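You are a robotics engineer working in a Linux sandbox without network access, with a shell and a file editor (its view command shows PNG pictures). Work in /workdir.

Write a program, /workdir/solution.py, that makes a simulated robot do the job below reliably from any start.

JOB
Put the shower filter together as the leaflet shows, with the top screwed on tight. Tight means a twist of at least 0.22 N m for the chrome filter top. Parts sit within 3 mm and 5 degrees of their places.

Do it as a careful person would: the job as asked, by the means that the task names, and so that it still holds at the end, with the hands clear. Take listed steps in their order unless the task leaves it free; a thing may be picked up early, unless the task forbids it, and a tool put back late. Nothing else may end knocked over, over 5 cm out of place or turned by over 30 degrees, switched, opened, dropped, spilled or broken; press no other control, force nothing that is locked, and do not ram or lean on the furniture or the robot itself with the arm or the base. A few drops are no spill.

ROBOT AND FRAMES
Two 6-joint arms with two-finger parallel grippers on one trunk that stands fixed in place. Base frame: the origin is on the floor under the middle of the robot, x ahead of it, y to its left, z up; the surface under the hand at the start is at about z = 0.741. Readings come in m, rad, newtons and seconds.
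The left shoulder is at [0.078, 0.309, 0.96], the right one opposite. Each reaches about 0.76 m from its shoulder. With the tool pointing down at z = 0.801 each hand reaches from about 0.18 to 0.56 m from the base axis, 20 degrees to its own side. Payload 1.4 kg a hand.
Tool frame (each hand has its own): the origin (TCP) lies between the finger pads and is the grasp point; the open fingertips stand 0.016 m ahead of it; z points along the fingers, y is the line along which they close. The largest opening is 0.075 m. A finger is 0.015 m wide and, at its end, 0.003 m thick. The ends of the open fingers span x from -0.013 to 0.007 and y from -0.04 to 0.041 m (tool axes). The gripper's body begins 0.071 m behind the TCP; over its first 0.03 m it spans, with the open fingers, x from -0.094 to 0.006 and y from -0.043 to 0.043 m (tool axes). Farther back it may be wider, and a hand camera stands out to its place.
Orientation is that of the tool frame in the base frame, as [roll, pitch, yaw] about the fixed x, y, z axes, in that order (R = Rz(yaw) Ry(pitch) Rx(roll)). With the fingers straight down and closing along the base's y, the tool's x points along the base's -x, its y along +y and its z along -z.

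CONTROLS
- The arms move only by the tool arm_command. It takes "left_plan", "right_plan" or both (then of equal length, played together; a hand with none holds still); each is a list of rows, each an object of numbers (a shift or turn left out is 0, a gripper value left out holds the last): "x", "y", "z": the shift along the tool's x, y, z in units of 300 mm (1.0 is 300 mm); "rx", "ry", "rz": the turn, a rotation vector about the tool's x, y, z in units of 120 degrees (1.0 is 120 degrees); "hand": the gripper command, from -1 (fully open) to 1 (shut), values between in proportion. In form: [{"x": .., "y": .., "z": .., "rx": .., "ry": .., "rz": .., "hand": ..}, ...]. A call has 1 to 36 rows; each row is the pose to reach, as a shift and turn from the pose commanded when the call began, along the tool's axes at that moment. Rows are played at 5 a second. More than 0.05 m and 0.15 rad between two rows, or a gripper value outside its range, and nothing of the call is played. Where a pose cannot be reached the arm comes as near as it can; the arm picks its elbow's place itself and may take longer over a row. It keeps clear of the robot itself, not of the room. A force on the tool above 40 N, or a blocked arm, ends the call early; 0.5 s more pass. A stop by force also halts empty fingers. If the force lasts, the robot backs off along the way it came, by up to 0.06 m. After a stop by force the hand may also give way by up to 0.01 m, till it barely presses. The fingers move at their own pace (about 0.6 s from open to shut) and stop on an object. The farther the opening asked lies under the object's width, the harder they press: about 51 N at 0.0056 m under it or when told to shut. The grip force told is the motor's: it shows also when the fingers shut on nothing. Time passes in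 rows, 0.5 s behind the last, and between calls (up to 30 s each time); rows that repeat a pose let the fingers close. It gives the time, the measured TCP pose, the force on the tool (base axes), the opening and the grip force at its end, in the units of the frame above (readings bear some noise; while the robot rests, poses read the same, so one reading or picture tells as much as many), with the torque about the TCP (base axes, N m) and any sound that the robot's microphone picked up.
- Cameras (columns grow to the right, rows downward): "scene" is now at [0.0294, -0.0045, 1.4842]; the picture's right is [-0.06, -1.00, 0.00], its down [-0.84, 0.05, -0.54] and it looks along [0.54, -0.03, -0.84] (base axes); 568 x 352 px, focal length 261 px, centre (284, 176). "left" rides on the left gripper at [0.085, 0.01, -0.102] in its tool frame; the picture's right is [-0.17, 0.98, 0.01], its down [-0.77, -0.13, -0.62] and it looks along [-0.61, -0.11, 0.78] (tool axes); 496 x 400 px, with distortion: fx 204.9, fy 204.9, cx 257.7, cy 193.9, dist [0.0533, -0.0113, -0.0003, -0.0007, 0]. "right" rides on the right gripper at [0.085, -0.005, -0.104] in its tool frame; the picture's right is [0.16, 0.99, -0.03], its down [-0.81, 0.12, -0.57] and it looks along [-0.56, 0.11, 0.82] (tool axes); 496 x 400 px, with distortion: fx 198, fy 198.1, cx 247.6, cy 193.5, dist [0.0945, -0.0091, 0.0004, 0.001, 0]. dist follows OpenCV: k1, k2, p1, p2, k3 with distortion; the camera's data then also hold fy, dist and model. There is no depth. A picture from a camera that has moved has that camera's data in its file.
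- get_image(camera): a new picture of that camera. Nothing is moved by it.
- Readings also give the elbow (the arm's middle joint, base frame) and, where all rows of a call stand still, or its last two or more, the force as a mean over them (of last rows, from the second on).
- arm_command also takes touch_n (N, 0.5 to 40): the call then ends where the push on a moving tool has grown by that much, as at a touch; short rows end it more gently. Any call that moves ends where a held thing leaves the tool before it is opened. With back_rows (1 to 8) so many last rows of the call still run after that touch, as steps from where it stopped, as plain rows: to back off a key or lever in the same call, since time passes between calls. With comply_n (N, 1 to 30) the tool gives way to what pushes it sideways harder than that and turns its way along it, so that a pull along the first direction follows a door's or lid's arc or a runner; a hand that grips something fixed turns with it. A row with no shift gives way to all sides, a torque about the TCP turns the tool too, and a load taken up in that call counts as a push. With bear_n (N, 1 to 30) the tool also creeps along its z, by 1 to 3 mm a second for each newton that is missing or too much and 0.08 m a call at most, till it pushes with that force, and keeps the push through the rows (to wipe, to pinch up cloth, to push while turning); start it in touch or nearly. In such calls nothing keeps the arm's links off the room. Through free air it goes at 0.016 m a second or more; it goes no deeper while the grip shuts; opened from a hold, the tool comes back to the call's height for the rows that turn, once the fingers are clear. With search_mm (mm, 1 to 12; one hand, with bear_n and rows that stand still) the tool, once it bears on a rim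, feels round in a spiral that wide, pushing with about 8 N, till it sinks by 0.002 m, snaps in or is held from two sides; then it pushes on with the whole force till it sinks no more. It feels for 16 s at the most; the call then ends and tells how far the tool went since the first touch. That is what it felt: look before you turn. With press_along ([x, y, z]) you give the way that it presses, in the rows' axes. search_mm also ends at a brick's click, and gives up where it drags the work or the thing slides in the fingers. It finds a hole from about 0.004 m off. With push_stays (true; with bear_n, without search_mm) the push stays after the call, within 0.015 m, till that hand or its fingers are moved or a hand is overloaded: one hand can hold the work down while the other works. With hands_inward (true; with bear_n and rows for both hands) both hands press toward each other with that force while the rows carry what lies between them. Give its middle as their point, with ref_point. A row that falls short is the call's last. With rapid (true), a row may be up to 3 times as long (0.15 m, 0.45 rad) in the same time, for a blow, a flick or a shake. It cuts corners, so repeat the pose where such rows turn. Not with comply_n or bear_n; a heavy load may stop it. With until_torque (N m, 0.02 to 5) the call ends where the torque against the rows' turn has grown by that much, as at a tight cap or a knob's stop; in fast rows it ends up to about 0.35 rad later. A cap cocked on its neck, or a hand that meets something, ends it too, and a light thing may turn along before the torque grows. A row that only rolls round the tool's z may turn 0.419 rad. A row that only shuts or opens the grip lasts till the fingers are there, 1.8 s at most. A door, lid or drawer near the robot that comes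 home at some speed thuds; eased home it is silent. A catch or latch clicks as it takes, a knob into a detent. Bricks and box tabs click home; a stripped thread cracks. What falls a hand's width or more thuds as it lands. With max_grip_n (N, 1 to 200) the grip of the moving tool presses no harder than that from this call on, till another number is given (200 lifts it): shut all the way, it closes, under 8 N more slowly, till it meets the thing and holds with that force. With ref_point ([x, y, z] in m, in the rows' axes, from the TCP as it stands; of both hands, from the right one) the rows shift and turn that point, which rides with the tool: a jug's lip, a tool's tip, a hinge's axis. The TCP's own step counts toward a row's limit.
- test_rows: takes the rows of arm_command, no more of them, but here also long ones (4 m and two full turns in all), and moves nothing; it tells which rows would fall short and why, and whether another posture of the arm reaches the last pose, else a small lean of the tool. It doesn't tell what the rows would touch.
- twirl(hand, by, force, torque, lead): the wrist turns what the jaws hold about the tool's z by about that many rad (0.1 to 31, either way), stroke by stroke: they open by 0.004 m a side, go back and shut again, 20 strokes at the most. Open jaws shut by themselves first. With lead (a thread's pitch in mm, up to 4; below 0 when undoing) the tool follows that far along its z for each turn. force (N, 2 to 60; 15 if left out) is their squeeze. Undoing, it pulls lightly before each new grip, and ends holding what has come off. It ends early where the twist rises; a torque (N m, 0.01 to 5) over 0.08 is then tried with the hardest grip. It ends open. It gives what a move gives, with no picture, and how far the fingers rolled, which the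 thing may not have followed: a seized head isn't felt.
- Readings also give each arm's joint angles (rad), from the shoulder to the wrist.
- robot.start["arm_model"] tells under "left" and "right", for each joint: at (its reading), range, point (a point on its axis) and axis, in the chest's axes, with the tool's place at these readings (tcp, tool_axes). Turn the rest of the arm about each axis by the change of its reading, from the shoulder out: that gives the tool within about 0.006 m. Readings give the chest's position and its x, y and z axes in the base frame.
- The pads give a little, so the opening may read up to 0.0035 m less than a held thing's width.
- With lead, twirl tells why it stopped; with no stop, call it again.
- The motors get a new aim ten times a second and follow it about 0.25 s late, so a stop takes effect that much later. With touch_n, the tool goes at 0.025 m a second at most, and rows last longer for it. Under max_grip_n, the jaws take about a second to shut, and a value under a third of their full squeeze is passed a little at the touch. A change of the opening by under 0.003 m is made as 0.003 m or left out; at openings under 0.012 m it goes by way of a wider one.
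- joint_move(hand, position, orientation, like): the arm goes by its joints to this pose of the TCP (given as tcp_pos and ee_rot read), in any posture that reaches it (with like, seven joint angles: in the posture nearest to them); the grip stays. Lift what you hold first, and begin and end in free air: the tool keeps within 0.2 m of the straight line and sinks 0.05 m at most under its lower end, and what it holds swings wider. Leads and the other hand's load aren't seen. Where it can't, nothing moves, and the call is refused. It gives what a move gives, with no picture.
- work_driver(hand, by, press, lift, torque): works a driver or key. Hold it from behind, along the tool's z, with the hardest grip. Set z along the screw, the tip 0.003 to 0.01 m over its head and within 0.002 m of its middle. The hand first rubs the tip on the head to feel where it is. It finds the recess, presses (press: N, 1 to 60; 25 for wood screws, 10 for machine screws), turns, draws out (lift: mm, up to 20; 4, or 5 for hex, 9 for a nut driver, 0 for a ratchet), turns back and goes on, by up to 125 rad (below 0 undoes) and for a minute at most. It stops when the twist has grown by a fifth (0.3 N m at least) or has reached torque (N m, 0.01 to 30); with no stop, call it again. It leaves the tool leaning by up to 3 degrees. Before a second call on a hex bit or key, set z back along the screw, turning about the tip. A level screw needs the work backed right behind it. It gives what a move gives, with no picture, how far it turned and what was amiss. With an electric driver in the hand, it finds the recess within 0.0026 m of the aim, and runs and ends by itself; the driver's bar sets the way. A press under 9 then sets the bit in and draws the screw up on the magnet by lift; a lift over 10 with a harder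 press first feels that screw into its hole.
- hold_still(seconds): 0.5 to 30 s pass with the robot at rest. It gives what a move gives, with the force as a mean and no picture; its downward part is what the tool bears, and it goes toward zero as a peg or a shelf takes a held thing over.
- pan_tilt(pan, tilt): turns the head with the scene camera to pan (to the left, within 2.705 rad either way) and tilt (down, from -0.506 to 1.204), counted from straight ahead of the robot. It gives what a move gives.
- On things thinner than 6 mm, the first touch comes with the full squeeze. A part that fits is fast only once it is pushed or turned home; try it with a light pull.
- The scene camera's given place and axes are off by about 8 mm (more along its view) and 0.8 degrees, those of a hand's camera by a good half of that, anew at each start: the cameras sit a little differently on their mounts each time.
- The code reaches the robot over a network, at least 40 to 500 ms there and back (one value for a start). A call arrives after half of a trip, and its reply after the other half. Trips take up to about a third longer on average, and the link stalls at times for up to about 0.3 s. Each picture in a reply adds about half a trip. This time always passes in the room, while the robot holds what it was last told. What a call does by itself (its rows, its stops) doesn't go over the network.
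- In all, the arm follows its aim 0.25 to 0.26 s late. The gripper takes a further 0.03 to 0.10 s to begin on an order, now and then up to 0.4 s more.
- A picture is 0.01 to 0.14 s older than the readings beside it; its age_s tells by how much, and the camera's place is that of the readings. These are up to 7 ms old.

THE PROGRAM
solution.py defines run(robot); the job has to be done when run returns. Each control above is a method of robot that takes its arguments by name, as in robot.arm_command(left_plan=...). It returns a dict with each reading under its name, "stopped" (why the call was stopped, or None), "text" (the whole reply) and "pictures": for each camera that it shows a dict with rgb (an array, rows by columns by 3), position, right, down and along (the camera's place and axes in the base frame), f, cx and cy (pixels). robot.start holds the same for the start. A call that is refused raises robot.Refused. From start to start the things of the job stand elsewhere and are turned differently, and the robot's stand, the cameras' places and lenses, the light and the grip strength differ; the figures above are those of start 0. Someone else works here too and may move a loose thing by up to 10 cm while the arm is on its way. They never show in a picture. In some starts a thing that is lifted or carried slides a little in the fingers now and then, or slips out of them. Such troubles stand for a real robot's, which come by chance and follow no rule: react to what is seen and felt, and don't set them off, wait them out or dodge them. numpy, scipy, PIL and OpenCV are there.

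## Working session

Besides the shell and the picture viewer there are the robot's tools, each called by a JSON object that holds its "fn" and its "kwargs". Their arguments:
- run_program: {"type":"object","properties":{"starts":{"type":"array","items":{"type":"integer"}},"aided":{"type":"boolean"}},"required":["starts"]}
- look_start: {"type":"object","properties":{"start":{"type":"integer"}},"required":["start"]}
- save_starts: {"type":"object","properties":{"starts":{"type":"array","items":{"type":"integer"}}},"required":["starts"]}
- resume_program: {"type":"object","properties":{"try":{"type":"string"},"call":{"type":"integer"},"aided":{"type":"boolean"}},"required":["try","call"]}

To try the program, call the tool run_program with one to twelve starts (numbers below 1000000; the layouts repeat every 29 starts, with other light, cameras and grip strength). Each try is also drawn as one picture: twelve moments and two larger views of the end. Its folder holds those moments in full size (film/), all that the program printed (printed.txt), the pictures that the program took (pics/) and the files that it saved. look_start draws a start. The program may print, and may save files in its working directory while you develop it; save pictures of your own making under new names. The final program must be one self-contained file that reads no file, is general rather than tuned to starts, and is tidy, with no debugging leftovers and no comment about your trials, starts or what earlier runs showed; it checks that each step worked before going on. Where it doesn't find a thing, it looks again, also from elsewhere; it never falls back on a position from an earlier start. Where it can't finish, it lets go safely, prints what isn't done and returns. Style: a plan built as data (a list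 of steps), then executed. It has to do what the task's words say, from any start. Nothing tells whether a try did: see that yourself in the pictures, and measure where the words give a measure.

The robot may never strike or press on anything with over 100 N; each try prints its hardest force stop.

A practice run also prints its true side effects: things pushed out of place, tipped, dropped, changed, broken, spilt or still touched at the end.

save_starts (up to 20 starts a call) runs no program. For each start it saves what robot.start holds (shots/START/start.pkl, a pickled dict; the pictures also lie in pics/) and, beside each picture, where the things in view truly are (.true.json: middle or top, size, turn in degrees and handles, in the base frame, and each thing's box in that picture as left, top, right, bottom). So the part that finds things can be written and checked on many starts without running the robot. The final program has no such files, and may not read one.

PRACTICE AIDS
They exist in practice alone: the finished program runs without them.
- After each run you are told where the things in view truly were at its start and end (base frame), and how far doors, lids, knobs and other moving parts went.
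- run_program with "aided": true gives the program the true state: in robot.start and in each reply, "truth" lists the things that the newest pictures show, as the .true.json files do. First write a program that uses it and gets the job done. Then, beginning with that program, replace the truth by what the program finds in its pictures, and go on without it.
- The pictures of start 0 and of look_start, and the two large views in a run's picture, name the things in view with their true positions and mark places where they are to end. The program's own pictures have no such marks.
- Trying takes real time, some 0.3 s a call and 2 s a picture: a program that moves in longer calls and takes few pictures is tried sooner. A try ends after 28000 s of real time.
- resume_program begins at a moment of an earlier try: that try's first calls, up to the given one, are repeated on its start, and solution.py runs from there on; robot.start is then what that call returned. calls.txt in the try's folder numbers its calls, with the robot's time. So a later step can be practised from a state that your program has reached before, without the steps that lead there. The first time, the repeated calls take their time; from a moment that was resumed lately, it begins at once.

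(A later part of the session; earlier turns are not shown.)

```bash
cd /workdir && cat src/f_world.py
```

```text
# ---------------------------------------------------------------- what is where

TILE = 0.05
TILES = np.array([(x, y, 0) for x in np.arange(0.26, 0.69, TILE) for y in np.arange(-0.5, 0.51, TILE)])
TRAY_FLOOR, TRAY_RIM = 6.2 * MM, 13.1 * MM
SLACK = 0.008       # how far from its known place a part may show
JOINT_PLAY = 0.003  # rad, anew in each picture
KEPT = [0, 1, 2, 3, 4]  # a round part's turn about its own axis tells nothing


@dataclass(eq=False)
class Spot:
    """Where a part stands or lies until something moves it."""
    base: np.ndarray
    axes: np.ndarray
    level: float  # its likely height over the table
    doubt: float  # of that height

    @property
    def tilt(self):
        return tilt_of(self.axes)


class Sighting:
    """A match, kept in the camera's axes."""

    def __init__(self, spot, part, match, picture, scale):
        self.spot, self.trust = spot, 1.0
        ray = (match.base - picture.eye) @ picture.axes
        plumb, askew = (UP, 1) if spot.tilt else (match.axes[:, 2], 0.015)
        self.ray, self.axis = ray / scale, plumb @ picture.axes
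        pixel = length(ray) / picture.focal[0]
        stretch = ray * (0.004 + (0.6 if part.tint else 0.2) * pixel / (part.shape.radius * MM))
        both = block_diag(picture.axes, picture.axes)
        self.noise = both.T @ match.spread @ both + block_diag(
            np.outer(stretch, stretch) + (0.4 * pixel) ** 2 * UPRIGHT, askew ** 2 * UPRIGHT)


class World:
    """The parts' places and size, the table's height and the arms' flaws, all fitted to the pictures so far."""

    def __init__(self, arms):
        self.arms, self.parts = arms, dict(PARTS)
        self.scale, self.table = 1.02, NOMINAL_TABLE
        self.spots, self.views = {}, []

    def size(self, nominal):
        return nominal * self.scale * MM

    def new_spot(self, name, base, axes=UPRIGHT):
        """The foot stands on the table. The others start in trays, but once moved may be anywhere."""
        if tilt_of(axes) > 0.11:
            spot = Spot(base, axes, self.size(self.parts[name].shape.drop(tilt_of(axes))), 6 * MM)
        elif name != "foot" and any(name in sightings for _, _, sightings in self.views):
            spot = Spot(base, UPRIGHT, TRAY_FLOOR, 6 * MM)
        else:
            spot = Spot(base, UPRIGHT, {"foot": 0, "washer": TRAY_RIM}.get(name, TRAY_FLOOR), 0.5 * MM)
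        self.spots[name] = spot

    def obstacles(self, but=None):
        """The parts as upright cylinders around them: the middle of the upper face, and the radius."""
        for name, spot in self.spots.items():
            if name != but:
                points = spot.base + self.size(self.parts[name].shape.hull) @ spot.axes.T
                middle = points[:, :2].mean(0)
                yield np.r_[middle, points[:, 2].max()], length(points[:, :2] - middle).max()

    def room(self, points, but=None):
        """The least distance of these points from the parts."""
        return min((np.maximum(length((points - top)[:, :2]) - radius, points[:, 2] - top[2]).min()
                    for top, radius in self.obstacles(but)), default=1)

    def headroom(self, points):
        """How far these points could sink before one of them comes near a part or a tray."""
        floor = np.full(len(points), self.table + TRAY_RIM)
        for top, radius in self.obstacles():
            floor = np.maximum(floor, top[2] * (length((points - top)[:, :2]) < radius + 0.018))
        return (points[:, 2] - floor).min()

    def look(self, arm, wanted=()):
        """Take a picture and learn from it. Gives the names of the parts in it, and the picture.

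        Wanted parts that aren't where they were are sought all over the table.
        """
        picture, sightings = arm.photograph(), {}
        for other in self.arms:
            if other is not arm and picture.shows(other.pose()[0]):
                other.hide_in(picture)
        if arm.load:
            self.check_load(arm, picture)
        clear = picture.clear.copy()
        earlier = sum(view[0] is arm for view in self.views)
        slack = max(0.032 / (1 + earlier), SLACK)
        for name, part in self.parts.items():
            match = self.track(name, picture, slack, arm)
            if not match and name in wanted:
                match = self.scan(name, [picture], slack, 0.75)
            if match:
                picture.hide(part.shape.outline(match.base, match.axes, self.scale, picture.eye)[0])
                if not sightings:
                    self.views.append((arm, arm.joints, sightings))
                sightings[name] = Sighting(self.spots[name], part, match, picture, self.scale)
                if earlier < 2:
                    self.adjust(picture)
        if sightings:
            self.adjust(picture)
        picture.clear = clear
        return set(sightings), picture

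    def track(self, name, picture, slack, arm):
        """The match of a part that is still where it was, or None."""
        part, spot = self.parts[name], self.spots.get(name)
        if not spot or not picture.shows(spot.base):
            return None
        enough = 0.35 if part.tint else 0.55
        if spot.tilt or part.mark and length(spot.base - arm.pose()[0]) < 0.07:  # in its own shade or the hand's
            part, enough = part.colourless(), 0.45
        poses = [(spot.base, turn(yaw * UP) @ spot.axes) for yaw in ((-0.1, 0, 0.1) if spot.tilt else (0,))]
        match = picture.search(part, self.scale, poses, 1.5 * slack, slack)
        if spot.tilt and match.merit > enough:
            spot.axes = match.axes
        return match if match.merit > enough else None

    def resting(self, name, match, slack):
        """Whether a match has the part on the table or a tray, and not inside another part."""
        shape = self.parts[name].shape
        height = match.base[2] - self.size(shape.drop(tilt_of(match.axes))) - self.table
        return abs(height - TRAY_FLOOR) < 0.012 + slack and self.room(match.base[None], name) > self.size(shape.radius) / 3

    def scan(self, name, pictures, slack, enough):
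        """Seek a standing part all over the table and note where it is; gives its match, or None."""
        best, tiles = None, TILES + (self.table + TRAY_FLOOR) * UP
        for picture in pictures:
            poses = [(tile, UPRIGHT) for tile in tiles if picture.shows(tile) and unit(picture.eye - tile)[2] > 0.4]
            match = poses and picture.search(self.parts[name], self.scale, poses, TILE / 2, slack)
            if match and self.resting(name, match, slack + SLACK):
                merit = match.merit * (1 if match.shown > 0.75 and tilt_of(match.axes) < 0.1 + 2 * slack else 0.7)
                if merit > enough:
                    best, enough = match, merit
        if best:
            self.new_spot(name, best.base)
        return best

    def changes(self, before, after):
        """The few places on the table where two pictures from the head differ most."""
        change = np.log((after.image + 20) / (before.image + 20))
        change = length(cv2.GaussianBlur(change, (0, 0), 1.2) - cv2.GaussianBlur(change, (0, 0), 30))
        places = np.array([(x, y, self.table + 0.025) for x in np.arange(0.2, 0.72, 0.01) for y in np.arange(-0.48, 0.48, 0.01)])
        strength = sample(cv2.GaussianBlur(change, (0, 0), 5), after.project(places))
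        for _ in range(3):
            place = places[strength.argmax()]
            strength[length(places - place) < 0.06] = 0
            yield place

    def identify(self, name, place, pictures):
        """A part's likeliest pose near a place, however it lies: its mean merit in the pictures, and its best match."""
        part, leads, found = replace(self.parts[name], tumbled=True), [], []
        middle = self.size(np.average([z for _, z in part.shape.rings], weights=[r for r, _ in part.shape.rings]))
        for picture, tilt in itertools.product(pictures, np.pi / 18 * np.arange(10 if part.reversible else 19)):
            yaws = np.linspace(0, 2 * np.pi, 1 + int(36 * np.sin(tilt)), endpoint=False)
            stances = [turn(yaw * UP) @ turn([0, tilt, 0]) for yaw in yaws]
            height = self.table + self.size(part.shape.drop(tilt) + 3)
            poses = [(np.r_[place[:2] - middle * axes[:2, 2], height], axes) for axes in stances]
            leads.append(picture.search(part, self.scale, poses, 0.035, 0))
        for lead in sorted(leads, key=lambda lead: -lead.merit * self.resting(name, lead, SLACK))[:12]:
            matches = [picture.search(part, self.scale, [(lead.base, lead.axes)], SLACK, SLACK) for picture in pictures]
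            merits = [match.merit * self.resting(name, match, SLACK / 2) for match in matches]
            found.append((np.mean(merits), matches[np.argmax(merits)]))
        return max(found, key=lambda entry: entry[0], default=(0, None))

    def hide(self, names, picture):
        for name, spot in self.spots.items():
            if name in names and picture.shows(spot.base):
                picture.hide(self.parts[name].shape.outline(spot.base, spot.axes, self.scale, picture.eye)[0])

    def check_load(self, arm, picture):
        """Measure how the load sits in the fingers: it can slide along the pads and swing between them."""
        load, (place, tool), clear = arm.load, arm.pose(), picture.clear.copy()
        part, scale = self.parts[load.name].colourless(), self.scale * load.squash
        if not part.shape.solids:  # the stack shows through it
            self.hide(["foot"], picture)
        pivot, (base, axes) = place - 5 * MM * tool[:, 0], load.pose(place, tool)
        doubt = block_diag(0.15 * MM * tool.T, tool.T * [[0.002], [0.01], [0.002]])
        doubt[4, :3] = np.cross(doubt[4, 3:], base - pivot)
        match = picture.best_fit(part, scale, [(1, base, axes)], doubt)
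        if match.merit < 0.88:
            shifts, leads = patch((14 if part.shape.solids else 8) * MM, MM, tool[:, 0], tool[:, 2]), []
            for angle in np.arange(-0.8, 0.81, 0.05):
                swing = turn(angle * tool[:, 1])
                swung = pivot + swing @ (base - pivot)
                merits = picture.merit(part, swung, swing @ axes, scale, shifts) - 10 * length(shifts)
                leads.append((merits.max() - 0.2 * abs(angle), swung + shifts[merits.argmax()], swing @ axes))
            moved = picture.best_fit(part, scale, leads, doubt)
            match = moved if moved.merit > match.merit + 0.12 else match
        if match.merit > 0.45:
            load.note(match.base, match.axes, place, tool)
        picture.clear = clear
        if part.shape.solids:
            picture.hide(part.shape.outline(*load.pose(place, tool), scale, picture.eye)[0])

    def load_from_aside(self, arm, picture):
        """Where the base of an arm's load is, as the other hand's picture shows it."""
        load, (base, axes) = arm.load, arm.load.pose(*arm.pose())
        part, scale = PARTS[load.name].colourless(), self.scale * load.squash
        if part.crispness > 0.6:
            match = picture.search(part, scale, [(base + z * MM * UP, axes) for z in range(-6, 7, 2)], 7 * MM, 0)
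            return match.base if match.merit > 0.25 else base
        self.hide(["foot"], picture)  # a faint outline is only shifted, as it would take on any edges near it
        shifts = patch(6 * MM, 0.5 * MM, unit(np.cross(UP, base - picture.eye)), UP)
        return base + shifts[(picture.merit(part, base, axes, scale, shifts) - 35 * length(shifts)).argmax()]

    def equations(self, arm, joints, sightings, columns):
        """For one picture: what its sightings miss by, how that changes with the unknowns, and their noise."""
        place, axes, hinges, pivots = arm.true_chain(joints)
        eye, facing = arm.camera(place, axes)
        both, levers = block_diag(facing, facing)[KEPT], arm.sag_levers(joints)[:, None]
        misses, slopes, noises = [], np.zeros((len(sightings), 5, columns[None].stop)), []
        for slope, sighting in zip(slopes, sightings.values()):
            ray = facing @ sighting.ray
            base = eye + self.scale * ray
            by_joint = np.c_[np.cross(hinges, base - pivots), hinges]
            by_mount = np.block([[axes.T, 0 * axes], [np.cross(axes.T, base - place), axes.T]])
            slope[:, columns[arm]] = np.vstack([by_joint, np.eye(3, 6), levers * by_joint[1:5], by_mount]).T[KEPT]
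            slope[:3, columns[sighting.spot]] = -UPRIGHT
            slope[:3, columns[None].start] = ray
            misses.append(np.r_[sighting.spot.base - base, levelling(facing @ sighting.axis)][KEPT])
            noises.append(both @ sighting.noise @ both.T / sighting.trust)
        return np.concatenate(misses), np.vstack(slopes), noises

    def adjust(self, picture):
        """Refit everything by robust least squares, and put the latest picture's camera in its place."""
        spots = list(dict.fromkeys(s.spot for _, _, sightings in self.views for s in sightings.values()))
        ends = np.cumsum([0] + [len(FLAW_GUESS)] * len(self.arms) + [3] * len(spots) + [2])
        columns = {key: slice(a, b) for key, a, b in zip([*self.arms, *spots, None], ends, ends[1:])}
        unknown = np.eye(ends[-1])
        for arm in self.arms:
            arm.play = np.zeros(6)
        for _ in range(3):
            priors = [(unknown[-2], 1.02 - self.scale, 0.05), (unknown[-1], NOMINAL_TABLE - self.table, 0.006)]
            for arm in self.arms:
                priors += zip(unknown[columns[arm]], FLAW_GUESS - arm.flaws, FLAW_DOUBT)
            for spot in spots:
                miss = self.table + spot.level - spot.base[2]
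                priors.append((unknown[columns[spot]][2] - unknown[-1], miss, spot.doubt))
            slope, miss, doubt = map(np.array, zip(*priors))
            normal, pull, pictures = slope.T / doubt ** 2 @ slope, slope.T / doubt ** 2 @ miss, []
            for arm, joints, sightings in self.views:
                miss, slope, noises = self.equations(arm, joints, sightings, columns)
                by_play = slope[:, columns[arm]][:, OFFSETS] * JOINT_PLAY
                weight = np.linalg.inv(block_diag(*noises) + by_play @ by_play.T)
                normal, pull = normal + slope.T @ weight @ slope, pull + slope.T @ weight @ miss
                pictures.append((sightings, miss, slope, noises, weight))
            change = np.linalg.solve(normal, pull)
            for sightings, miss, slope, noises, weight in pictures:
                strain = weight @ (miss - slope @ change)
                for sighting, noise, own in zip(sightings.values(), noises, strain.reshape(-1, 5)):
                    sighting.trust = 1 / (1 + (own @ noise @ own / sighting.trust / 15) ** 2)
            for each in self.arms:
                each.flaws = each.flaws + change[columns[each]]
            for spot in spots:
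                spot.base = spot.base + change[columns[spot]]
            self.scale, self.table = self.scale + change[-2], self.table + change[-1]
        arm.play = JOINT_PLAY * by_play.T @ strain
        picture.eye, picture.axes = arm.camera(*arm.pose())
```

```bash
cd /workdir && cat src/e_arm.py
```

```text
# ---------------------------------------------------------------- the arms

JOINTS = [0, 1, 3, 4, 5, 6]                             # the third of the seven readings is no joint
JOINT_MARGIN = np.array([0.05, 0.05, 0.25, 0.05, 0.05, 0.05])
JOINT_STIFFNESS = np.array([80.0, 80, 80, 10, 10, 10])  # N m / rad
JOINT_FRICTION = np.array([3, 18, 11, 7, 5, 5]) / 1000  # rad that a joint stays behind its command
WIDE = 0.075
STAND_FRONT, STAND_TOP = 0.167, 0.875

# How an arm differs from its readings: joint offsets, shift of its base, sag of four joints, seat of its camera.
OFFSETS, SHIFT, SAG, MOUNT = slice(0, 6), slice(6, 9), slice(9, 13), slice(13, 19)
FLAW_GUESS = np.r_[np.zeros(9), -0.035, 0.06, -0.07, -0.07, np.zeros(6)]
FLAW_DOUBT = np.r_[0.02, 0.03, 0.03, 0.05, 0.05, 0.06, [0.012] * 3, 0.02, [0.05] * 3, [0.0007] * 3, [0.004] * 3]
USUAL_LEVERS = np.array([-0.42, -0.22, 0, 0])

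# One finger's outline as its camera sees it (tool axes, y from the pad), and the samples on each stretch of it.
FINGER = MM * np.array([[9.1, 20.2, -49.3], [8.1, 6.5, -14.1], [7.2, 2.3, 12.9], [7.2, 0, 14.2],
                        [-4.8, 0, 15.1], [-21.6, 0, -6.2], [-42.1, 0, -38.8]])
FINGER_SAMPLES = (12, 8, 2, 5, 8, 8)
FINGER_ROOT = MM * np.array([[9, 27, -64], [9, 30, -90], [-60, 0, -70]])
JAW_MIDDLE = MM * np.array([0, 0.6, 0])
FINGERTIPS = MM * np.array([1, 0.6, 14.7])
PALM = MM * np.array(list(itertools.product((-94, -60, -25, 9), (-60, -30, 0, 30, 60), (-65, -110))), float)
CAMERA_BOX = MM * np.array(list(itertools.product((-24, 0, 24), (-24, 0, 24), (3, -22))), float)


def both_fingers(points, opening):
    return [(points + [0, opening / 2, 0]) * [1, side, 1] + JAW_MIDDLE for side in (1, -1)]


def finger_outlines(opening):
    points, tangents = [], []
    for side, corners in zip((1, -1), both_fingers(FINGER, opening)):
        for a, b, count in zip(corners, corners[1:], FINGER_SAMPLES):
            points.append(a + (np.arange(count)[:, None] + 0.5) / count * (b - a))
            tangents.append(np.tile(side * unit(b - a), (count, 1)))
    return np.vstack(points), np.vstack(tangents)


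def lean_around(axis):
    """How the tool leans when this line, given in its axes, is upright."""
    return np.arctan2(-axis[0], -axis[2])


class Load:
    """A part in the fingers, with its pose in the tool's axes."""

    def __init__(self, name, width, *poses):
        self.name, self.width = name, width
        self.squash = 1.0  # its size in the grip, as a share of its own
        self.note(*poses)

    def note(self, base, axes, place, tool):
        self.base, self.axes = (base - place) @ tool, tool.T @ axes

    @property
    def lean(self):
        return lean_around(self.axes[:, 2])

    def centre(self):
        """The closing pads bring it to their middle and square it up between them."""
        self.base[1] = JAW_MIDDLE[1]
        self.axes = turn(np.cross(self.axes[:, 2], unit(self.axes[:, 2] * [1, 0, 1]))) @ self.axes

    def pose(self, place, tool):
        return place + tool @ self.base, tool @ self.axes


class Arm:
    """One arm. Poses given to it and by it are true ones; joint angles are as the motors read them."""

    def __init__(self, robot, hand):
        self.robot, self.hand = robot, hand
        self.side = 1 if hand == "left" else -1
        model, chest = robot.start["arm_model"][hand], np.array(robot.start["chest position"])
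        self.zero = np.array(model["at"])[JOINTS]
        self.limits = np.array(model["range"])[JOINTS].T + [JOINT_MARGIN, -JOINT_MARGIN]
        self.pivots = np.array(model["point"])[JOINTS] + chest
        self.hinges = unit(np.array(model["axis"])[JOINTS])
        self.zero_pose = np.array(model["tcp"]) + chest, frame(model["tool_axes"])
        self.flaws = FLAW_GUESS.copy()
        self.play = np.zeros(6)  # what the latest picture shows of the joints beyond those flaws
        self.told_mount = self.mount = self.white = None
        self.trim = np.zeros(3)  # what is added to a command against the joints' friction
        self.load = None
        self.take(robot.start)
        self.command = self.chain(self.joints)[:2]

    def take(self, reply):
        pose = reply[self.hand + "_tcp_pos"], Rotation.from_euler("xyz", reply[self.hand + "_ee_rot"]).as_matrix()
        self.joints = self.solve(*pose, np.array(reply[self.hand + "_joint angles"])[JOINTS], free=True)[0]
        self.opening = reply[self.hand + "_opening"]
        self.torque = np.array(reply[self.hand + "_torque"])

    # kinematics

    def chain(self, joints):
        """The tool's place and axes, then each joint's axis and a point on it."""
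        rotation, shift, hinges, pivots = np.eye(3), np.zeros(3), [], []
        for hinge, pivot, angle in zip(self.hinges, self.pivots, joints - self.zero):
            hinges.append(rotation @ hinge)
            pivots.append(rotation @ pivot + shift)
            rotation = rotation @ turn(hinge * angle)
            shift = pivots[-1] - rotation @ pivot
        return rotation @ self.zero_pose[0] + shift, rotation @ self.zero_pose[1], np.array(hinges), np.array(pivots)

    def levers(self, joints):
        """How far the tool rises for each radian of each joint."""
        place, _, hinges, pivots = self.chain(joints)
        return np.cross(hinges, place - pivots)[:, 2]

    def solve(self, place, axes, joints, free=False):
        """The joint angles nearest to a pose, and whether they reach it."""
        for _ in range(40):
            at, facing, hinges, pivots = self.chain(joints)
            error = np.r_[place - at, 0.2 * turn_vector(axes @ facing.T)]
            if length(error) < 1e-5:
                break
            slope = np.c_[np.cross(hinges, at - pivots), 0.2 * hinges]
            step = np.linalg.solve(slope @ slope.T + 1e-4 * np.eye(6), slope @ error)
            joints = joints + step * min(1, 0.4 / abs(step).max())
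            joints = joints if free else joints.clip(*self.limits)
        return joints, length(error) < 0.3 * MM

    def sag_levers(self, joints):
        return self.levers(joints)[1:5] - USUAL_LEVERS

    def misreading(self, joints):
        return self.flaws[OFFSETS] + self.play + np.r_[0, self.flaws[SAG] * self.sag_levers(joints), 0]

    def true_chain(self, joints):
        place, axes, hinges, pivots = self.chain(joints + self.misreading(joints))
        return place + self.flaws[SHIFT], axes, hinges, pivots + self.flaws[SHIFT]

    def pose(self):
        return self.true_chain(self.joints)[:2]

    def heading(self, place):
        """The direction in which this arm stretches out to a place."""
        x, y, _ = place - self.pivots[0]
        return np.arctan2(y, x)

    def posture(self, place, axes):
        """The readings nearest to a true pose, and whether they reach it."""
        joints = self.solve(place, axes, np.array([self.heading(place), 0.6, 1.5, 0.5, 1.57, 0]))[0]
        for _ in range(3):
            read, true = self.chain(joints), self.true_chain(joints)
            joints, reached = self.solve(read[0] + place - true[0], axes @ true[1].T @ read[1], joints)
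        return joints, reached

    def reaches(self, place, axes):
        """Whether the hand gets to a pose, clear of the robot's own stand."""
        joints, reached = self.posture(place, axes)
        place, axes = self.chain(joints)[:2]
        x, _, z = (place + self.hull(WIDE) @ axes.T).T
        return reached and not ((x < STAND_FRONT) & (z < STAND_TOP)).any()

    def camera(self, place, axes):
        shift, twist = self.flaws[MOUNT].reshape(2, 3)
        return place + axes @ (turn(twist) @ self.mount[0] + shift), axes @ turn(twist) @ self.mount[1]

    def hull(self, opening):
        """Points on the fingers, the palm and the camera, in tool axes."""
        return np.vstack([finger_outlines(opening)[0], *both_fingers(FINGER_ROOT, opening), PALM,
                          self.mount[0] + CAMERA_BOX @ self.mount[1].T])

    # seeing

    def photograph(self):
        """A picture from the hand, placed where the camera truly is."""
        picture = Picture(self.robot.get_image(camera=self.hand)["pictures"][self.hand])
        if self.mount is None:
            self.white = picture.white
            self.find_mount(picture)
        picture.white = self.white
        axes = picture.axes @ self.told_mount[1].T
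        self.joints = self.solve(picture.eye - axes @ self.told_mount[0], axes, self.joints, free=True)[0]
        picture.eye, picture.axes = self.camera(*self.pose())
        self.hide_in(picture)
        return picture

    def hide_in(self, picture):
        place, axes = self.pose()
        for piece in (FINGER[1:], np.vstack([FINGER[[0, 1, -1]], FINGER_ROOT])):
            for finger in both_fingers(piece, self.opening):
                picture.hide(place + finger @ axes.T)
        picture.hide(place + PALM @ axes.T)

    def find_mount(self, picture):
        """Measure how the camera sits on the hand from the outline of the open fingers."""
        place, axes = self.chain(self.joints)[:2]
        self.told_mount = (picture.eye - place) @ axes, axes.T @ picture.axes
        points, tangents = finger_outlines(self.opening)
        move = picture.fit_points(place + points @ axes.T, tangents @ axes.T, picture.eye,
                                  np.diag(np.repeat([0.008, 0.016], 3)), (12, 8, 4, 2, 1.5, 1.5), -np.ones(3) / 3)[0]
        back = turn(-move[3:])
        self.mount = (picture.eye - back @ move[:3] - place) @ axes, axes.T @ back @ picture.axes

    # moving

    def send(self, poses, opening=None, **options):
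        """Play poses, given as the motors read them."""
        for first in range(0, len(poses), 36):
            rows, (origin, facing) = [], self.command
            for place, axes in poses[first:first + 36]:
                values = np.r_[(place - origin) @ facing / 0.3, turn_vector(facing.T @ axes) / np.radians(120)]
                rows.append(dict(zip(("x", "y", "z", "rx", "ry", "rz"), values.tolist())))
                if opening is not None:
                    rows[-1]["hand"] = float(np.clip(1 - 2 * opening / WIDE, -1, 1))
            reply = self.robot.arm_command(**{self.hand + "_plan": rows}, **options)
            self.take(reply)
            stopped = reply["stopped"] or "out of reach" in reply["text"] and "a pose is out of reach"
            self.command = self.chain(self.joints)[:2] if stopped else (place, axes)
            if self.load and self.opening < self.load.width - 6 * MM:
                stopped, self.load = f"the {self.load.name} slipped out of the fingers", None
            if stopped:
                raise Setback(stopped)

    def follow(self, postures, pace=0.025, rest=1):
        """Go through postures, at most pace metres a row."""
        poses, (origin, facing) = [], self.command
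        for joints in postures:
            place, axes = self.chain(joints)[:2]
            twist = turn_vector(facing.T @ axes)
            rows = int(max(length(place - origin) / pace, length(twist) / 0.14)) + 1
            poses += [(origin + (place - origin) * k / rows, facing @ turn(twist * k / rows)) for k in range(1, rows + 1)]
            origin, facing = place, axes
        self.send(poses + poses[-1:] * rest)

    def move(self, place, axes, pace=0.01):
        self.follow([self.posture(place + self.trim, axes)[0]], pace)

    def add_trim(self, change):
        self.trim = (self.trim + change).clip(-0.016, 0.016)

    def reach(self, place, axes, within=1.5 * MM, tries=1, pace=0.008):
        """Move to a pose, taking up what the soft joints fall short by; gives what is still missing."""
        for _ in range(tries):
            self.move(place, axes, pace)
            missing = place - self.pose()[0]
            self.add_trim(0.85 * missing)
            if (abs(missing) < within).all():
                break
        return missing

    def swoop(self, place, axes):
        """Come down to a pose from above and aside, so that friction holds each joint back the same way each time."""
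        aside = turn(self.heading(place) * UP)[:, 1]
        path = [(30, 12), (30, 12), (22, 7), (15, 2.5), (7.5, 0), (0, 0)]
        path = [place + self.trim + (up * UP + out * aside) * MM for up, out in path]
        self.follow([self.posture(point, axes)[0] for point in path], pace=0.02)

    def sink(self, depth, pace):
        """Go on straight down from the commanded pose."""
        place, axes = self.true_chain(self.joints + self.lag())[:2]
        self.follow([self.posture(place - depth * UP, axes)[0]], pace)

    def rise(self, height):
        """Go straight up, with each joint's friction taken up first."""
        place, axes = self.pose()
        goal = self.posture(place + height * UP, axes)[0]
        lead = JOINT_FRICTION * ((goal - self.joints) / 0.005).clip(-1, 1)
        self.follow([self.joints + lead, goal + lead], pace=0.008)

    def bearing(self, joints, force):
        """The posture to command for the tool to stay in this one and press straight down with a force."""
        return joints - force * self.levers(joints) / JOINT_STIFFNESS

    def lag(self):
        """How far each joint is behind its command."""
        return self.solve(*self.command, self.joints, free=True)[0] - self.joints

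    def roll(self, place, axes, angle, force=0):
        """From a pose, turn the tool about its z while pressing down with a force; gives the new axes."""
        way = [axes @ turn(by * UP) for by in np.linspace(0, angle, 2 + int(abs(angle) / 0.13))[1:]]
        self.follow([self.bearing(self.posture(place, turned)[0], force) for turned in way], pace=0.008, rest=0)
        return way[-1]

    def twist(self):
        """The torque that the tool exerts about its z."""
        return -self.torque @ self.chain(self.joints)[1][:, 2]

    def relax(self):
        """Stop pressing on whatever the hand bears on."""
        with suppress(Setback):
            self.follow([self.joints], pace=0.008)

    def open(self, opening=WIDE):
        self.load = None
        self.send([self.command] * 3, opening)

    def shut(self, squeeze):
        """Close gently, as fast fingers can shoot a round part away, and then squeeze."""
        self.send([self.command] * 5, 0, max_grip_n=min(squeeze, 6))
        for _ in range(5):
            before = self.opening
            self.send([self.command] * 2)
            if abs(self.opening - before) < 0.4 * MM:
                break
        self.send([self.command] * 2, 0, max_grip_n=squeeze)

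    def rest_pose(self):
        return np.array([0.27, self.side * 0.42, 0.97]), tool_axes(self.side * 0.5, 0.15)

    def reset(self):
        """Go to the rest pose by the joints, which also makes the commanded pose known."""
        place, axes = self.rest_pose()
        try:
            self.take(self.robot.joint_move(hand=self.hand, position=place.tolist(),
                                            orientation=Rotation.from_matrix(axes).as_euler("xyz").tolist()))
            self.command = place, axes
        except self.robot.Refused:
            self.move(place, axes, pace=0.025)
```

```bash
cd /workdir && cat src/a_head.py src/b_parts.py src/c_picture.py src/d_leaflet.py
```

```text
"""Put the shower filter together as the leaflet shows and screw its top on tight.

The head camera reads the order of the cartridges from the leaflet. The hand cameras find the parts
by their outlines, and each sighting also refines a model of how the arms differ from their readings.
The foot is stood where both hands reach it and the parts are threaded on under the camera's eye.
The top is run down on the table, then tightened while the other hand holds the foot.
"""
import itertools
from contextlib import suppress
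from dataclasses import dataclass, replace

import cv2
import numpy as np
from scipy.linalg import block_diag
from scipy.spatial.transform import Rotation

MM = 0.001
UP = np.array([0.0, 0.0, 1.0])
UPRIGHT = np.eye(3)
NOMINAL_TABLE = 0.741


class Setback(Exception):
    """A step did not work out; it may be tried again."""


# ---------------------------------------------------------------- geometry

def unit(v):
    return v / np.maximum(np.linalg.norm(v, axis=-1, keepdims=True), 1e-12)


def length(v):
    return np.linalg.norm(v, axis=-1)


def turn(vector):
    return cv2.Rodrigues(np.array(vector, float))[0]


def turn_vector(matrix):
    return Rotation.from_matrix(matrix).as_rotvec()


def frame(axes):
    """The rotation nearest to three rounded axes."""
    u, _, v = np.linalg.svd(np.array(axes, float).T)
    return u @ v


def levelling(axis):
    """The rotation vector that stands this axis upright."""
    return unit(np.cross(axis, UP)) * np.arccos(np.clip(axis[2], -1, 1))


def tilt_of(axes):
    return length(levelling(axes[:, 2]))


def tool_axes(heading, lean=0.0, roll=0.0):
    """Fingers down, leaning toward the heading and closing across it, then rolled."""
    return turn(heading * UP) @ turn([0, -lean, 0]) @ np.diag([-1.0, 1.0, -1.0]) @ turn(roll * UP)


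def circle(count):
    angle = np.arange(count) * 2 * np.pi / count
    return np.c_[np.cos(angle), np.sin(angle), np.zeros(count)]


def patch(radius, step, first=UPRIGHT[0], second=UPRIGHT[1]):
    """A square grid of shifts in the plane of two directions."""
    ticks = step * np.arange(-np.ceil(radius / step), np.ceil(radius / step) + 1)
    a, b = np.meshgrid(ticks, ticks)
    return a.reshape(-1, 1) * first + b.reshape(-1, 1) * second


# ---------------------------------------------------------------- the parts

FOOTING = 22  # mm: no part stands on less than this radius


@dataclass
class Shape:
    """A round body, in mm at nominal size, with its base at height 0."""
    rings: list   # edges: (radius, height)
    walls: list   # cylinders seen in silhouette: (radius, bottom, top)
    solids: list  # tubes that hide what is behind them: (bore, radius, bottom, top)

    @property
    def radius(self):
        return max(r for r, _ in self.rings)

    @property
    def height(self):
        return max(z for _, z in self.rings)

    @property
    def hull(self):
        return np.vstack([r * circle(8) + z * UP for r, z in self.rings + [(FOOTING, 0)]])

    def drop(self, tilt):
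        """How far its lowest point is under its base at this tilt."""
        return (self.hull @ [np.sin(tilt), 0, -np.cos(tilt)]).max()

    def carrying(self, other, level):
        return Shape(self.rings + [(r, z + level) for r, z in other.rings],
                     self.walls + [(r, a + level, b + level) for r, a, b in other.walls],
                     self.solids + [(i, r, a + level, b + level) for i, r, a, b in other.solids])

    def outline(self, base, axes, scale, eye, gap=2.5):
        """Points and tangents of the edges that show from the eye."""
        eye = (eye - base) @ axes / (scale * MM)
        points, tangents = [], []
        for radius, z in self.rings:
            around = circle(max(12, int(2 * np.pi * radius / gap)))
            points.append(radius * around + z * UP)
            tangents.append(np.cross(UP, around))
        for (radius, bottom, top), side in itertools.product(self.walls, (1, -1)):
            angle = np.arctan2(eye[1], eye[0]) + side * np.arccos(min(1, radius / length(eye[:2])))
            z = np.arange(bottom + gap / 2, top, gap)[:, None]
            points.append(radius * turn(angle * UP)[:, 0] + z * UP)
            tangents.append(np.ones_like(z) * side * UP)
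        points, tangents = np.vstack(points), np.vstack(tangents)
        ray, shown = eye - points, np.ones(len(points), bool)
        closest = -(points * ray)[:, :2].sum(1) / length(ray[:, :2]) ** 2
        for bore, radius, bottom, top in self.solids:
            enter, leave = np.sort((np.array([[bottom + 0.3], [top - 0.3]]) - points[:, 2]) / ray[:, 2], 0).clip(0)
            off_axis = [length((points + t[:, None] * ray)[:, :2]) for t in (closest.clip(enter, leave), enter, leave)]
            shown &= (leave <= enter) | (off_axis[0] > radius - 0.3) | (np.maximum(*off_axis[1:]) < bore)
        return base + points[shown] @ axes.T * scale * MM, tangents[shown] @ axes.T


@dataclass
class Part:
    shape: Shape
    width: float       # between the fingers, mm
    fingertips: float  # their height over the part's base, mm
    squeeze: float     # N
    crispness: float   # how well its outline scores when it is in plain view
    mark: tuple = ()   # a ring of one colour on it: radius, height, shares of white
    tint: float = 0    # of clear plastic: the share of red that it takes out of what lies behind it
    reversible: bool = True  # the same with either end up
    tumbled: bool = False  # sought in any stance

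    def colourless(self):
        return replace(self, mark=(), tint=0)


def cartridge(colour):
    shape = Shape([(22.2, 21.3), (6.3, 21.3), (22.2, 0)], [(22.2, 0, 21.3)], [(0, 22.2, 0, 21.3)])
    return Part(shape, 44.4, 7, 14, 0.68, (14, 21.3, colour))


PARTS = {  # the plainest first: what has been found is kept out of the later searches
    "washer": Part(Shape([(26, 4.8), (6.6, 4.8), (26, 0)], [], [(0, 26, 0, 4.8)]),
                   52.2, -4.5, 4, 0.68, (15, 4.8, (0.16, 0.35, 0.68))),
    "mineral": cartridge((0.8, 0.45, 0.2)),
    "carbon": cartridge((0.16, 0.16, 0.16)),
    "cotton": cartridge((1, 1, 0.98)),
    "foot": Part(Shape([(30, 28), (30, 17), (4.7, 104), (5.5, 92)], [(30, 17, 28), (5.5, 26, 103)],
                       [(27.5, 30, 17, 28), (0, 30, 17, 20), (0, 5.5, 20, 103)]), 11, 62, 40, 0.48, reversible=False),
    "top": Part(Shape([(9.25, 39), (14, 39), (29.2, 17), (29.5, 0), (27.3, 0), (5.5, 5.5)], [(29.5, 0, 17)],
                      [(27.6, 29.2, 0, 17), (0, 29.2, 5.5, 17), (0, 20, 17, 22), (0, 13.8, 17, 39)]),
                59, 5, 25, 0.45, (5, 39, (0.2, 0.2, 0.2)), reversible=False),
    "shell": Part(Shape([(26.5, 66), (24, 66), (26.5, 0), (24, 0)], [(26.5, 0, 66), (24, 0, 66)], []),
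                  52.5, 18, 25, 0.27, tint=0.15),
}
CARTRIDGES = ("mineral", "cotton", "carbon")
CUP_FLOOR, CUP_RIM, ROD_TIP = 20.0, 28.0, 104.0  # mm over the foot's base
TOP_LOOSE, TOP_HOME = 92.0, 85.5                 # the top's base at the thread's start and end


# ---------------------------------------------------------------- pictures

def sample(image, pixels):
    flat = pixels.reshape(-1, pixels.shape[-2], 2).astype(np.float32)
    values = cv2.remap(image, flat, None, cv2.INTER_LINEAR, borderMode=cv2.BORDER_CONSTANT)
    return values.reshape(pixels.shape[:-1] + image.shape[2:])


@dataclass
class Match:
    """A shape's pose as fitted to a picture."""
    base: np.ndarray
    axes: np.ndarray
    spread: np.ndarray  # covariance of the shift of its base and of its turn
    support: float      # share of the outline in view that lies on edges
    shown: float        # share of the outline that is in view
    merit: float


class Picture:
    def __init__(self, data):
        self.image = cv2.GaussianBlur(np.asarray(data["rgb"], np.float32), (0, 0), 0.6)
        self.focal = np.array([data["f"], data.get("fy", data["f"])])
        self.centre = np.array([data["cx"], data["cy"]]) - 0.5
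        self.lens = np.array(data.get("dist", np.zeros(5)), float)
        self.eye = np.array(data["position"], float)
        self.axes = frame([data["right"], data["down"], data["along"]])
        self.white = np.percentile(self.image, 97, axis=(0, 1))
        self.clear = np.pad(np.ones(np.array(self.image.shape[:2]) - 6, np.float32), 3)
        gx, gy = (cv2.Sobel(self.image, cv2.CV_32F, *order) / 8 for order in ((1, 0), (0, 1)))
        xx, yy, xy = (gx * gx).mean(2), (gy * gy).mean(2), (gx * gy).mean(2)
        level = xx + yy + 25 + 0.5 * cv2.GaussianBlur(xx + yy, (0, 0), 2)
        self.edges = np.dstack([xx - yy, 2 * xy]) / level[..., None]

    def project(self, points):
        local = (points - self.eye) @ self.axes
        x, y = (np.clip(local[..., k] / np.maximum(local[..., 2], MM), -1.6, 1.6) for k in (0, 1))
        k1, k2, p1, p2, k3 = self.lens
        r = x * x + y * y
        gain = 1 + r * (k1 + r * (k2 + r * k3)) + 2 * (p1 * y + p2 * x)
        return np.stack([x * gain + p2 * r, y * gain + p1 * r], -1) * self.focal + self.centre

    def shows(self, point):
        return length(point - self.eye) < 0.55 and (abs(self.project(point) - self.centre) < self.centre + 15).all()

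    def normals(self, points, tangents):
        pixels = self.project(points)
        return pixels, unit(self.project(points + 0.1 * MM * tangents) - pixels)[:, ::-1] * [1, -1]

    def hide(self, points):
        """Leave out of all searches what the hull of these points covers."""
        hull = cv2.convexHull(self.project(points).round().astype(np.int32))
        cv2.fillConvexPoly(self.clear, hull, 0)
        cv2.polylines(self.clear, [hull], True, 0, 4)

    def likeness(self, part, base, axes, scale, shifts):
        """How well the colours suit the part at each of the shifts, from 0 to 1."""
        if part.mark and (self.eye - base) @ axes[:, 2] > (part.mark[1] + 25) * MM:
            radius, height, colour = part.mark
            pixels = self.project(base + (radius * circle(10) + height * UP) @ axes.T * scale * MM + shifts[:, None])
            seen = (sample(self.image, pixels) / self.white).clip(0.1)
            light = (seen.mean(-1, keepdims=True) / np.mean(colour)).clip(0.5, 1.3)
            wrong = np.log((seen / light + 0.25) / np.add(colour, 0.25))
            good = np.exp(-(wrong.std(-1) / 0.26) ** 6 - (wrong.mean(-1) / 0.36) ** 6)
        elif part.tint:
            wall = Shape([], [np.mean(part.shape.walls, 0)], [])
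            points, tangents = wall.outline(base, axes, scale, self.eye, gap=5)
            pixels, across = self.project(points + shifts[:, None]), 3.2 * self.normals(points, tangents)[1]
            step = np.log((sample(self.image, pixels + across) + 10) / (sample(self.image, pixels - across) + 10))
            good = (1.3 * np.exp(-((step @ [-1, 0.6, 0.4] - part.tint) / 0.125) ** 6)).clip(0, 1)
        else:
            return np.ones(len(shifts))
        clear = sample(self.clear, pixels)
        return (good * clear).sum(1) / np.maximum(clear.sum(1), 0.4 * clear.shape[1])

    def merit(self, part, base, axes, scale, shifts=np.zeros((1, 3))):
        """About 1 where the part is, far less elsewhere."""
        pose = base, axes, scale, shifts
        return self.scores(part, *pose) / part.crispness * self.likeness(part, *pose)

    def scores(self, part, base, axes, scale, shifts):
        """How well the outline lies along edges at each of the shifts."""
        points, tangents = part.shape.outline(base, axes, scale, self.eye, gap=4)
        x, y = self.normals(points, tangents)[1].T
        pattern = np.c_[x * x - y * y, 2 * x * y]
        if part.tumbled:  # rings that show edge-on would else suit any straight edge
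            pattern -= pattern.mean(0)
        pixels = self.project(points + shifts[:, None])
        along, clear = np.einsum("spk,pk->sp", sample(self.edges, pixels), pattern), sample(self.clear, pixels)
        return (along * clear).sum(1) / np.maximum(clear.sum(1), 0.7 * len(points))

    def nearest_edges(self, pixels, normals, reach, shade=None):
        """Offset along each normal to the nearest edge, and its weight; shade picks one kind of edge."""
        ticks = np.arange(-np.ceil(2 * reach) - 1, np.ceil(2 * reach) + 1.01, 0.5)
        line = pixels[:, None] + ticks[:, None] * normals[:, None]
        sideways = (normals[:, ::-1] * [1, -1])[:, None]
        profile = sum(sample(self.image, line + k * sideways) for k in (-1, 0, 1)) / 3
        step = profile[:, 2:] - profile[:, :-2]
        size = np.sqrt((step * step).mean(-1)) if shade is None else np.maximum(step @ shade, 0)
        before, here, after = size[:, :-2], size[:, 1:-1], size[:, 2:]
        ticks = ticks[2:-2]
        offset = ticks + 0.25 * (after - before) / np.maximum(2 * here - before - after, 1e-6)
        merit = ((here >= before) & (here > after)) * np.sqrt(here) * np.exp(-0.5 * (ticks / reach) ** 2)
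        best = np.arange(len(pixels)), merit.argmax(1)
        found = merit[best] > 0
        return np.where(found, offset[best], 0), found * here[best] ** 2 / (here[best] ** 2 + 25)

    def fit_points(self, points, tangents, pivot, doubt, reaches, shade=None):
        """The shift and turn about the pivot that lay these points onto edges; the rows of doubt are likely ones."""
        move, firmness = np.zeros(6), np.linalg.inv(doubt.T @ doubt)
        for reach in reaches:
            rotation = turn(move[3:])
            arms = (points - pivot) @ rotation.T
            moved = pivot + move[:3] + arms
            pixels, normals = self.normals(moved, tangents @ rotation.T)
            shown = sample(self.clear, pixels) > 0.9
            offset, weight = self.nearest_edges(pixels, normals, reach, shade)
            weight *= shown
            slope = np.stack([((self.project(moved + 1e-4 * e) - pixels) * normals).sum(1) / 1e-4 for e in UPRIGHT], 1)
            slope = np.c_[slope, np.cross(arms, slope)]
            miss = offset
            for tolerance in (1, 0.6, 0.4, 0.3):
                weighted = slope.T * weight / (1 + (miss / (tolerance * reach)) ** 2)
                spread = np.linalg.inv(weighted @ slope + firmness)
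                change = spread @ (weighted @ offset - firmness @ move)
                miss = offset - slope @ change
            move += change
        return move, spread, weight[abs(miss) < 0.9].sum() / max(shown.sum(), 1), shown.mean()

    def fit(self, part, base, axes, scale, doubt):
        """Fit a part whose outline lies within a few pixels of where this pose has it."""
        for reaches in ((2.5, 1.5), (1.2, 1)):
            points, tangents = part.shape.outline(base, axes, scale, self.eye)
            move, spread, support, shown = self.fit_points(points, tangents, base, doubt, reaches)
            base, axes = base + move[:3], turn(move[3:]) @ axes
        return Match(base, axes, spread, support, shown, self.merit(part, base, axes, scale)[0])

    def best_fit(self, part, scale, leads, doubt=np.diag(np.repeat([0.015, 0.07], 3))):
        """The best that can be made of some leads: (merit, base, axes)."""
        leads = sorted(leads, key=lambda lead: -lead[0])[:4]
        return max((self.fit(part, base, axes, scale, doubt) for _, base, axes in leads), key=lambda m: m.merit)

    def search(self, part, scale, poses, radius, depth):
        """The best match within a radius beside, and a depth over or under, one of some poses (base, axes)."""
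        leads = []
        for centre, axes in poses:
            ray = centre - self.eye
            shifts = patch(radius, 1.6 * length(ray) / self.focal[0])
            layers = round(depth / max(abs(ray[2]), 0.08) / 0.04)
            bases = [centre + ray * 0.04 * layer for layer in range(-layers, layers + 1)]
            merits = np.array([self.merit(part, base, axes, scale, shifts) for base in bases])
            layer, shift = np.unravel_index(merits.argmax(), merits.shape)
            leads.append((merits.max(), bases[layer] + shifts[shift], axes))
        return self.best_fit(part, scale, leads)


# ---------------------------------------------------------------- the leaflet

# Places on the card, in mm right and up from the washer drawn in panel 2, and inks as shares of the paper's white.
CARD_PAPER = [(178, 88), (38, -144), (138, -144), (-44, 26), (34, 20), (122, 10), (202, 14)]
CARD_MARKS = [((-9, -3), "washer"), ((9, -3), "washer"), ((26, 59), "washer"), ((214, -130), "carbon")]
CARD_PANELS = [[(79, 5), (104, 59)], [(156, 16), (182, 59)], [(235, 19), (260, 59)]]
CARD_INKS = {"washer": (0.2, 0.32, 0.65), "mineral": (0.8, 0.4, 0.2), "cotton": (0.92, 0.92, 0.9),
             "carbon": (0.15, 0.15, 0.15), "paper": (1, 1, 1)}
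CARD_LEAN, CARD_WASHER_HEIGHT = 0.52, 0.167


def cartridge_order(picture):
    """The cartridges of panels 3 to 5, or None where the card can't be read in this picture."""
    around = cv2.medianBlur(np.uint8(picture.image), 21)
    red, green, blue = np.moveaxis((picture.image + 10) / (around + 10.0), -1, 0)
    _, _, stats, blobs = cv2.connectedComponentsWithStats(np.uint8((blue > 1.5 * red) & (blue > 1.2 * green)))
    places = np.array(CARD_PAPER + [place for place, _ in CARD_MARKS] + sum(CARD_PANELS, [])) * MM
    places = np.c_[np.zeros(len(places)), -places[:, 0], places[:, 1]]
    stances = np.array([places @ (turn(yaw * UP) @ turn([0, CARD_LEAN, 0])).T * size + nudge
                        for yaw in np.arange(-0.6, 0.6, 0.025) for size in np.arange(0.88, 1.13, 0.015)
                        for nudge in patch(3 * MM, 3 * MM, UPRIGHT[1], UP)])
    misfit = dict.fromkeys(itertools.permutations(CARTRIDGES), np.inf)
    for blob in blobs[1:][stats[1:, cv2.CC_STAT_AREA] >= 10]:
        ray = picture.axes @ np.r_[(blob - picture.centre) / picture.focal, 1]
        washer = picture.eye + ray * (NOMINAL_TABLE + CARD_WASHER_HEIGHT - picture.eye[2]) / min(ray[2], -0.05)
        colours = sample(picture.image, picture.project(washer + stances))
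        colours /= np.median(colours[:, :len(CARD_PAPER)], axis=1, keepdims=True) + 1
        for order in misfit:
            inks = ["paper"] * len(CARD_PAPER) + [ink for _, ink in CARD_MARKS] + list(np.repeat(order, 2))
            wrong = length(colours - [CARD_INKS[ink] for ink in inks]).clip(0, 0.7) ** 2
            misfit[order] = min(misfit[order], wrong.sum(1).min())
    best, second = sorted(misfit, key=misfit.get)[:2]
    return best if misfit[best] < 0.7 and misfit[second] > misfit[best] + 0.6 else None
```

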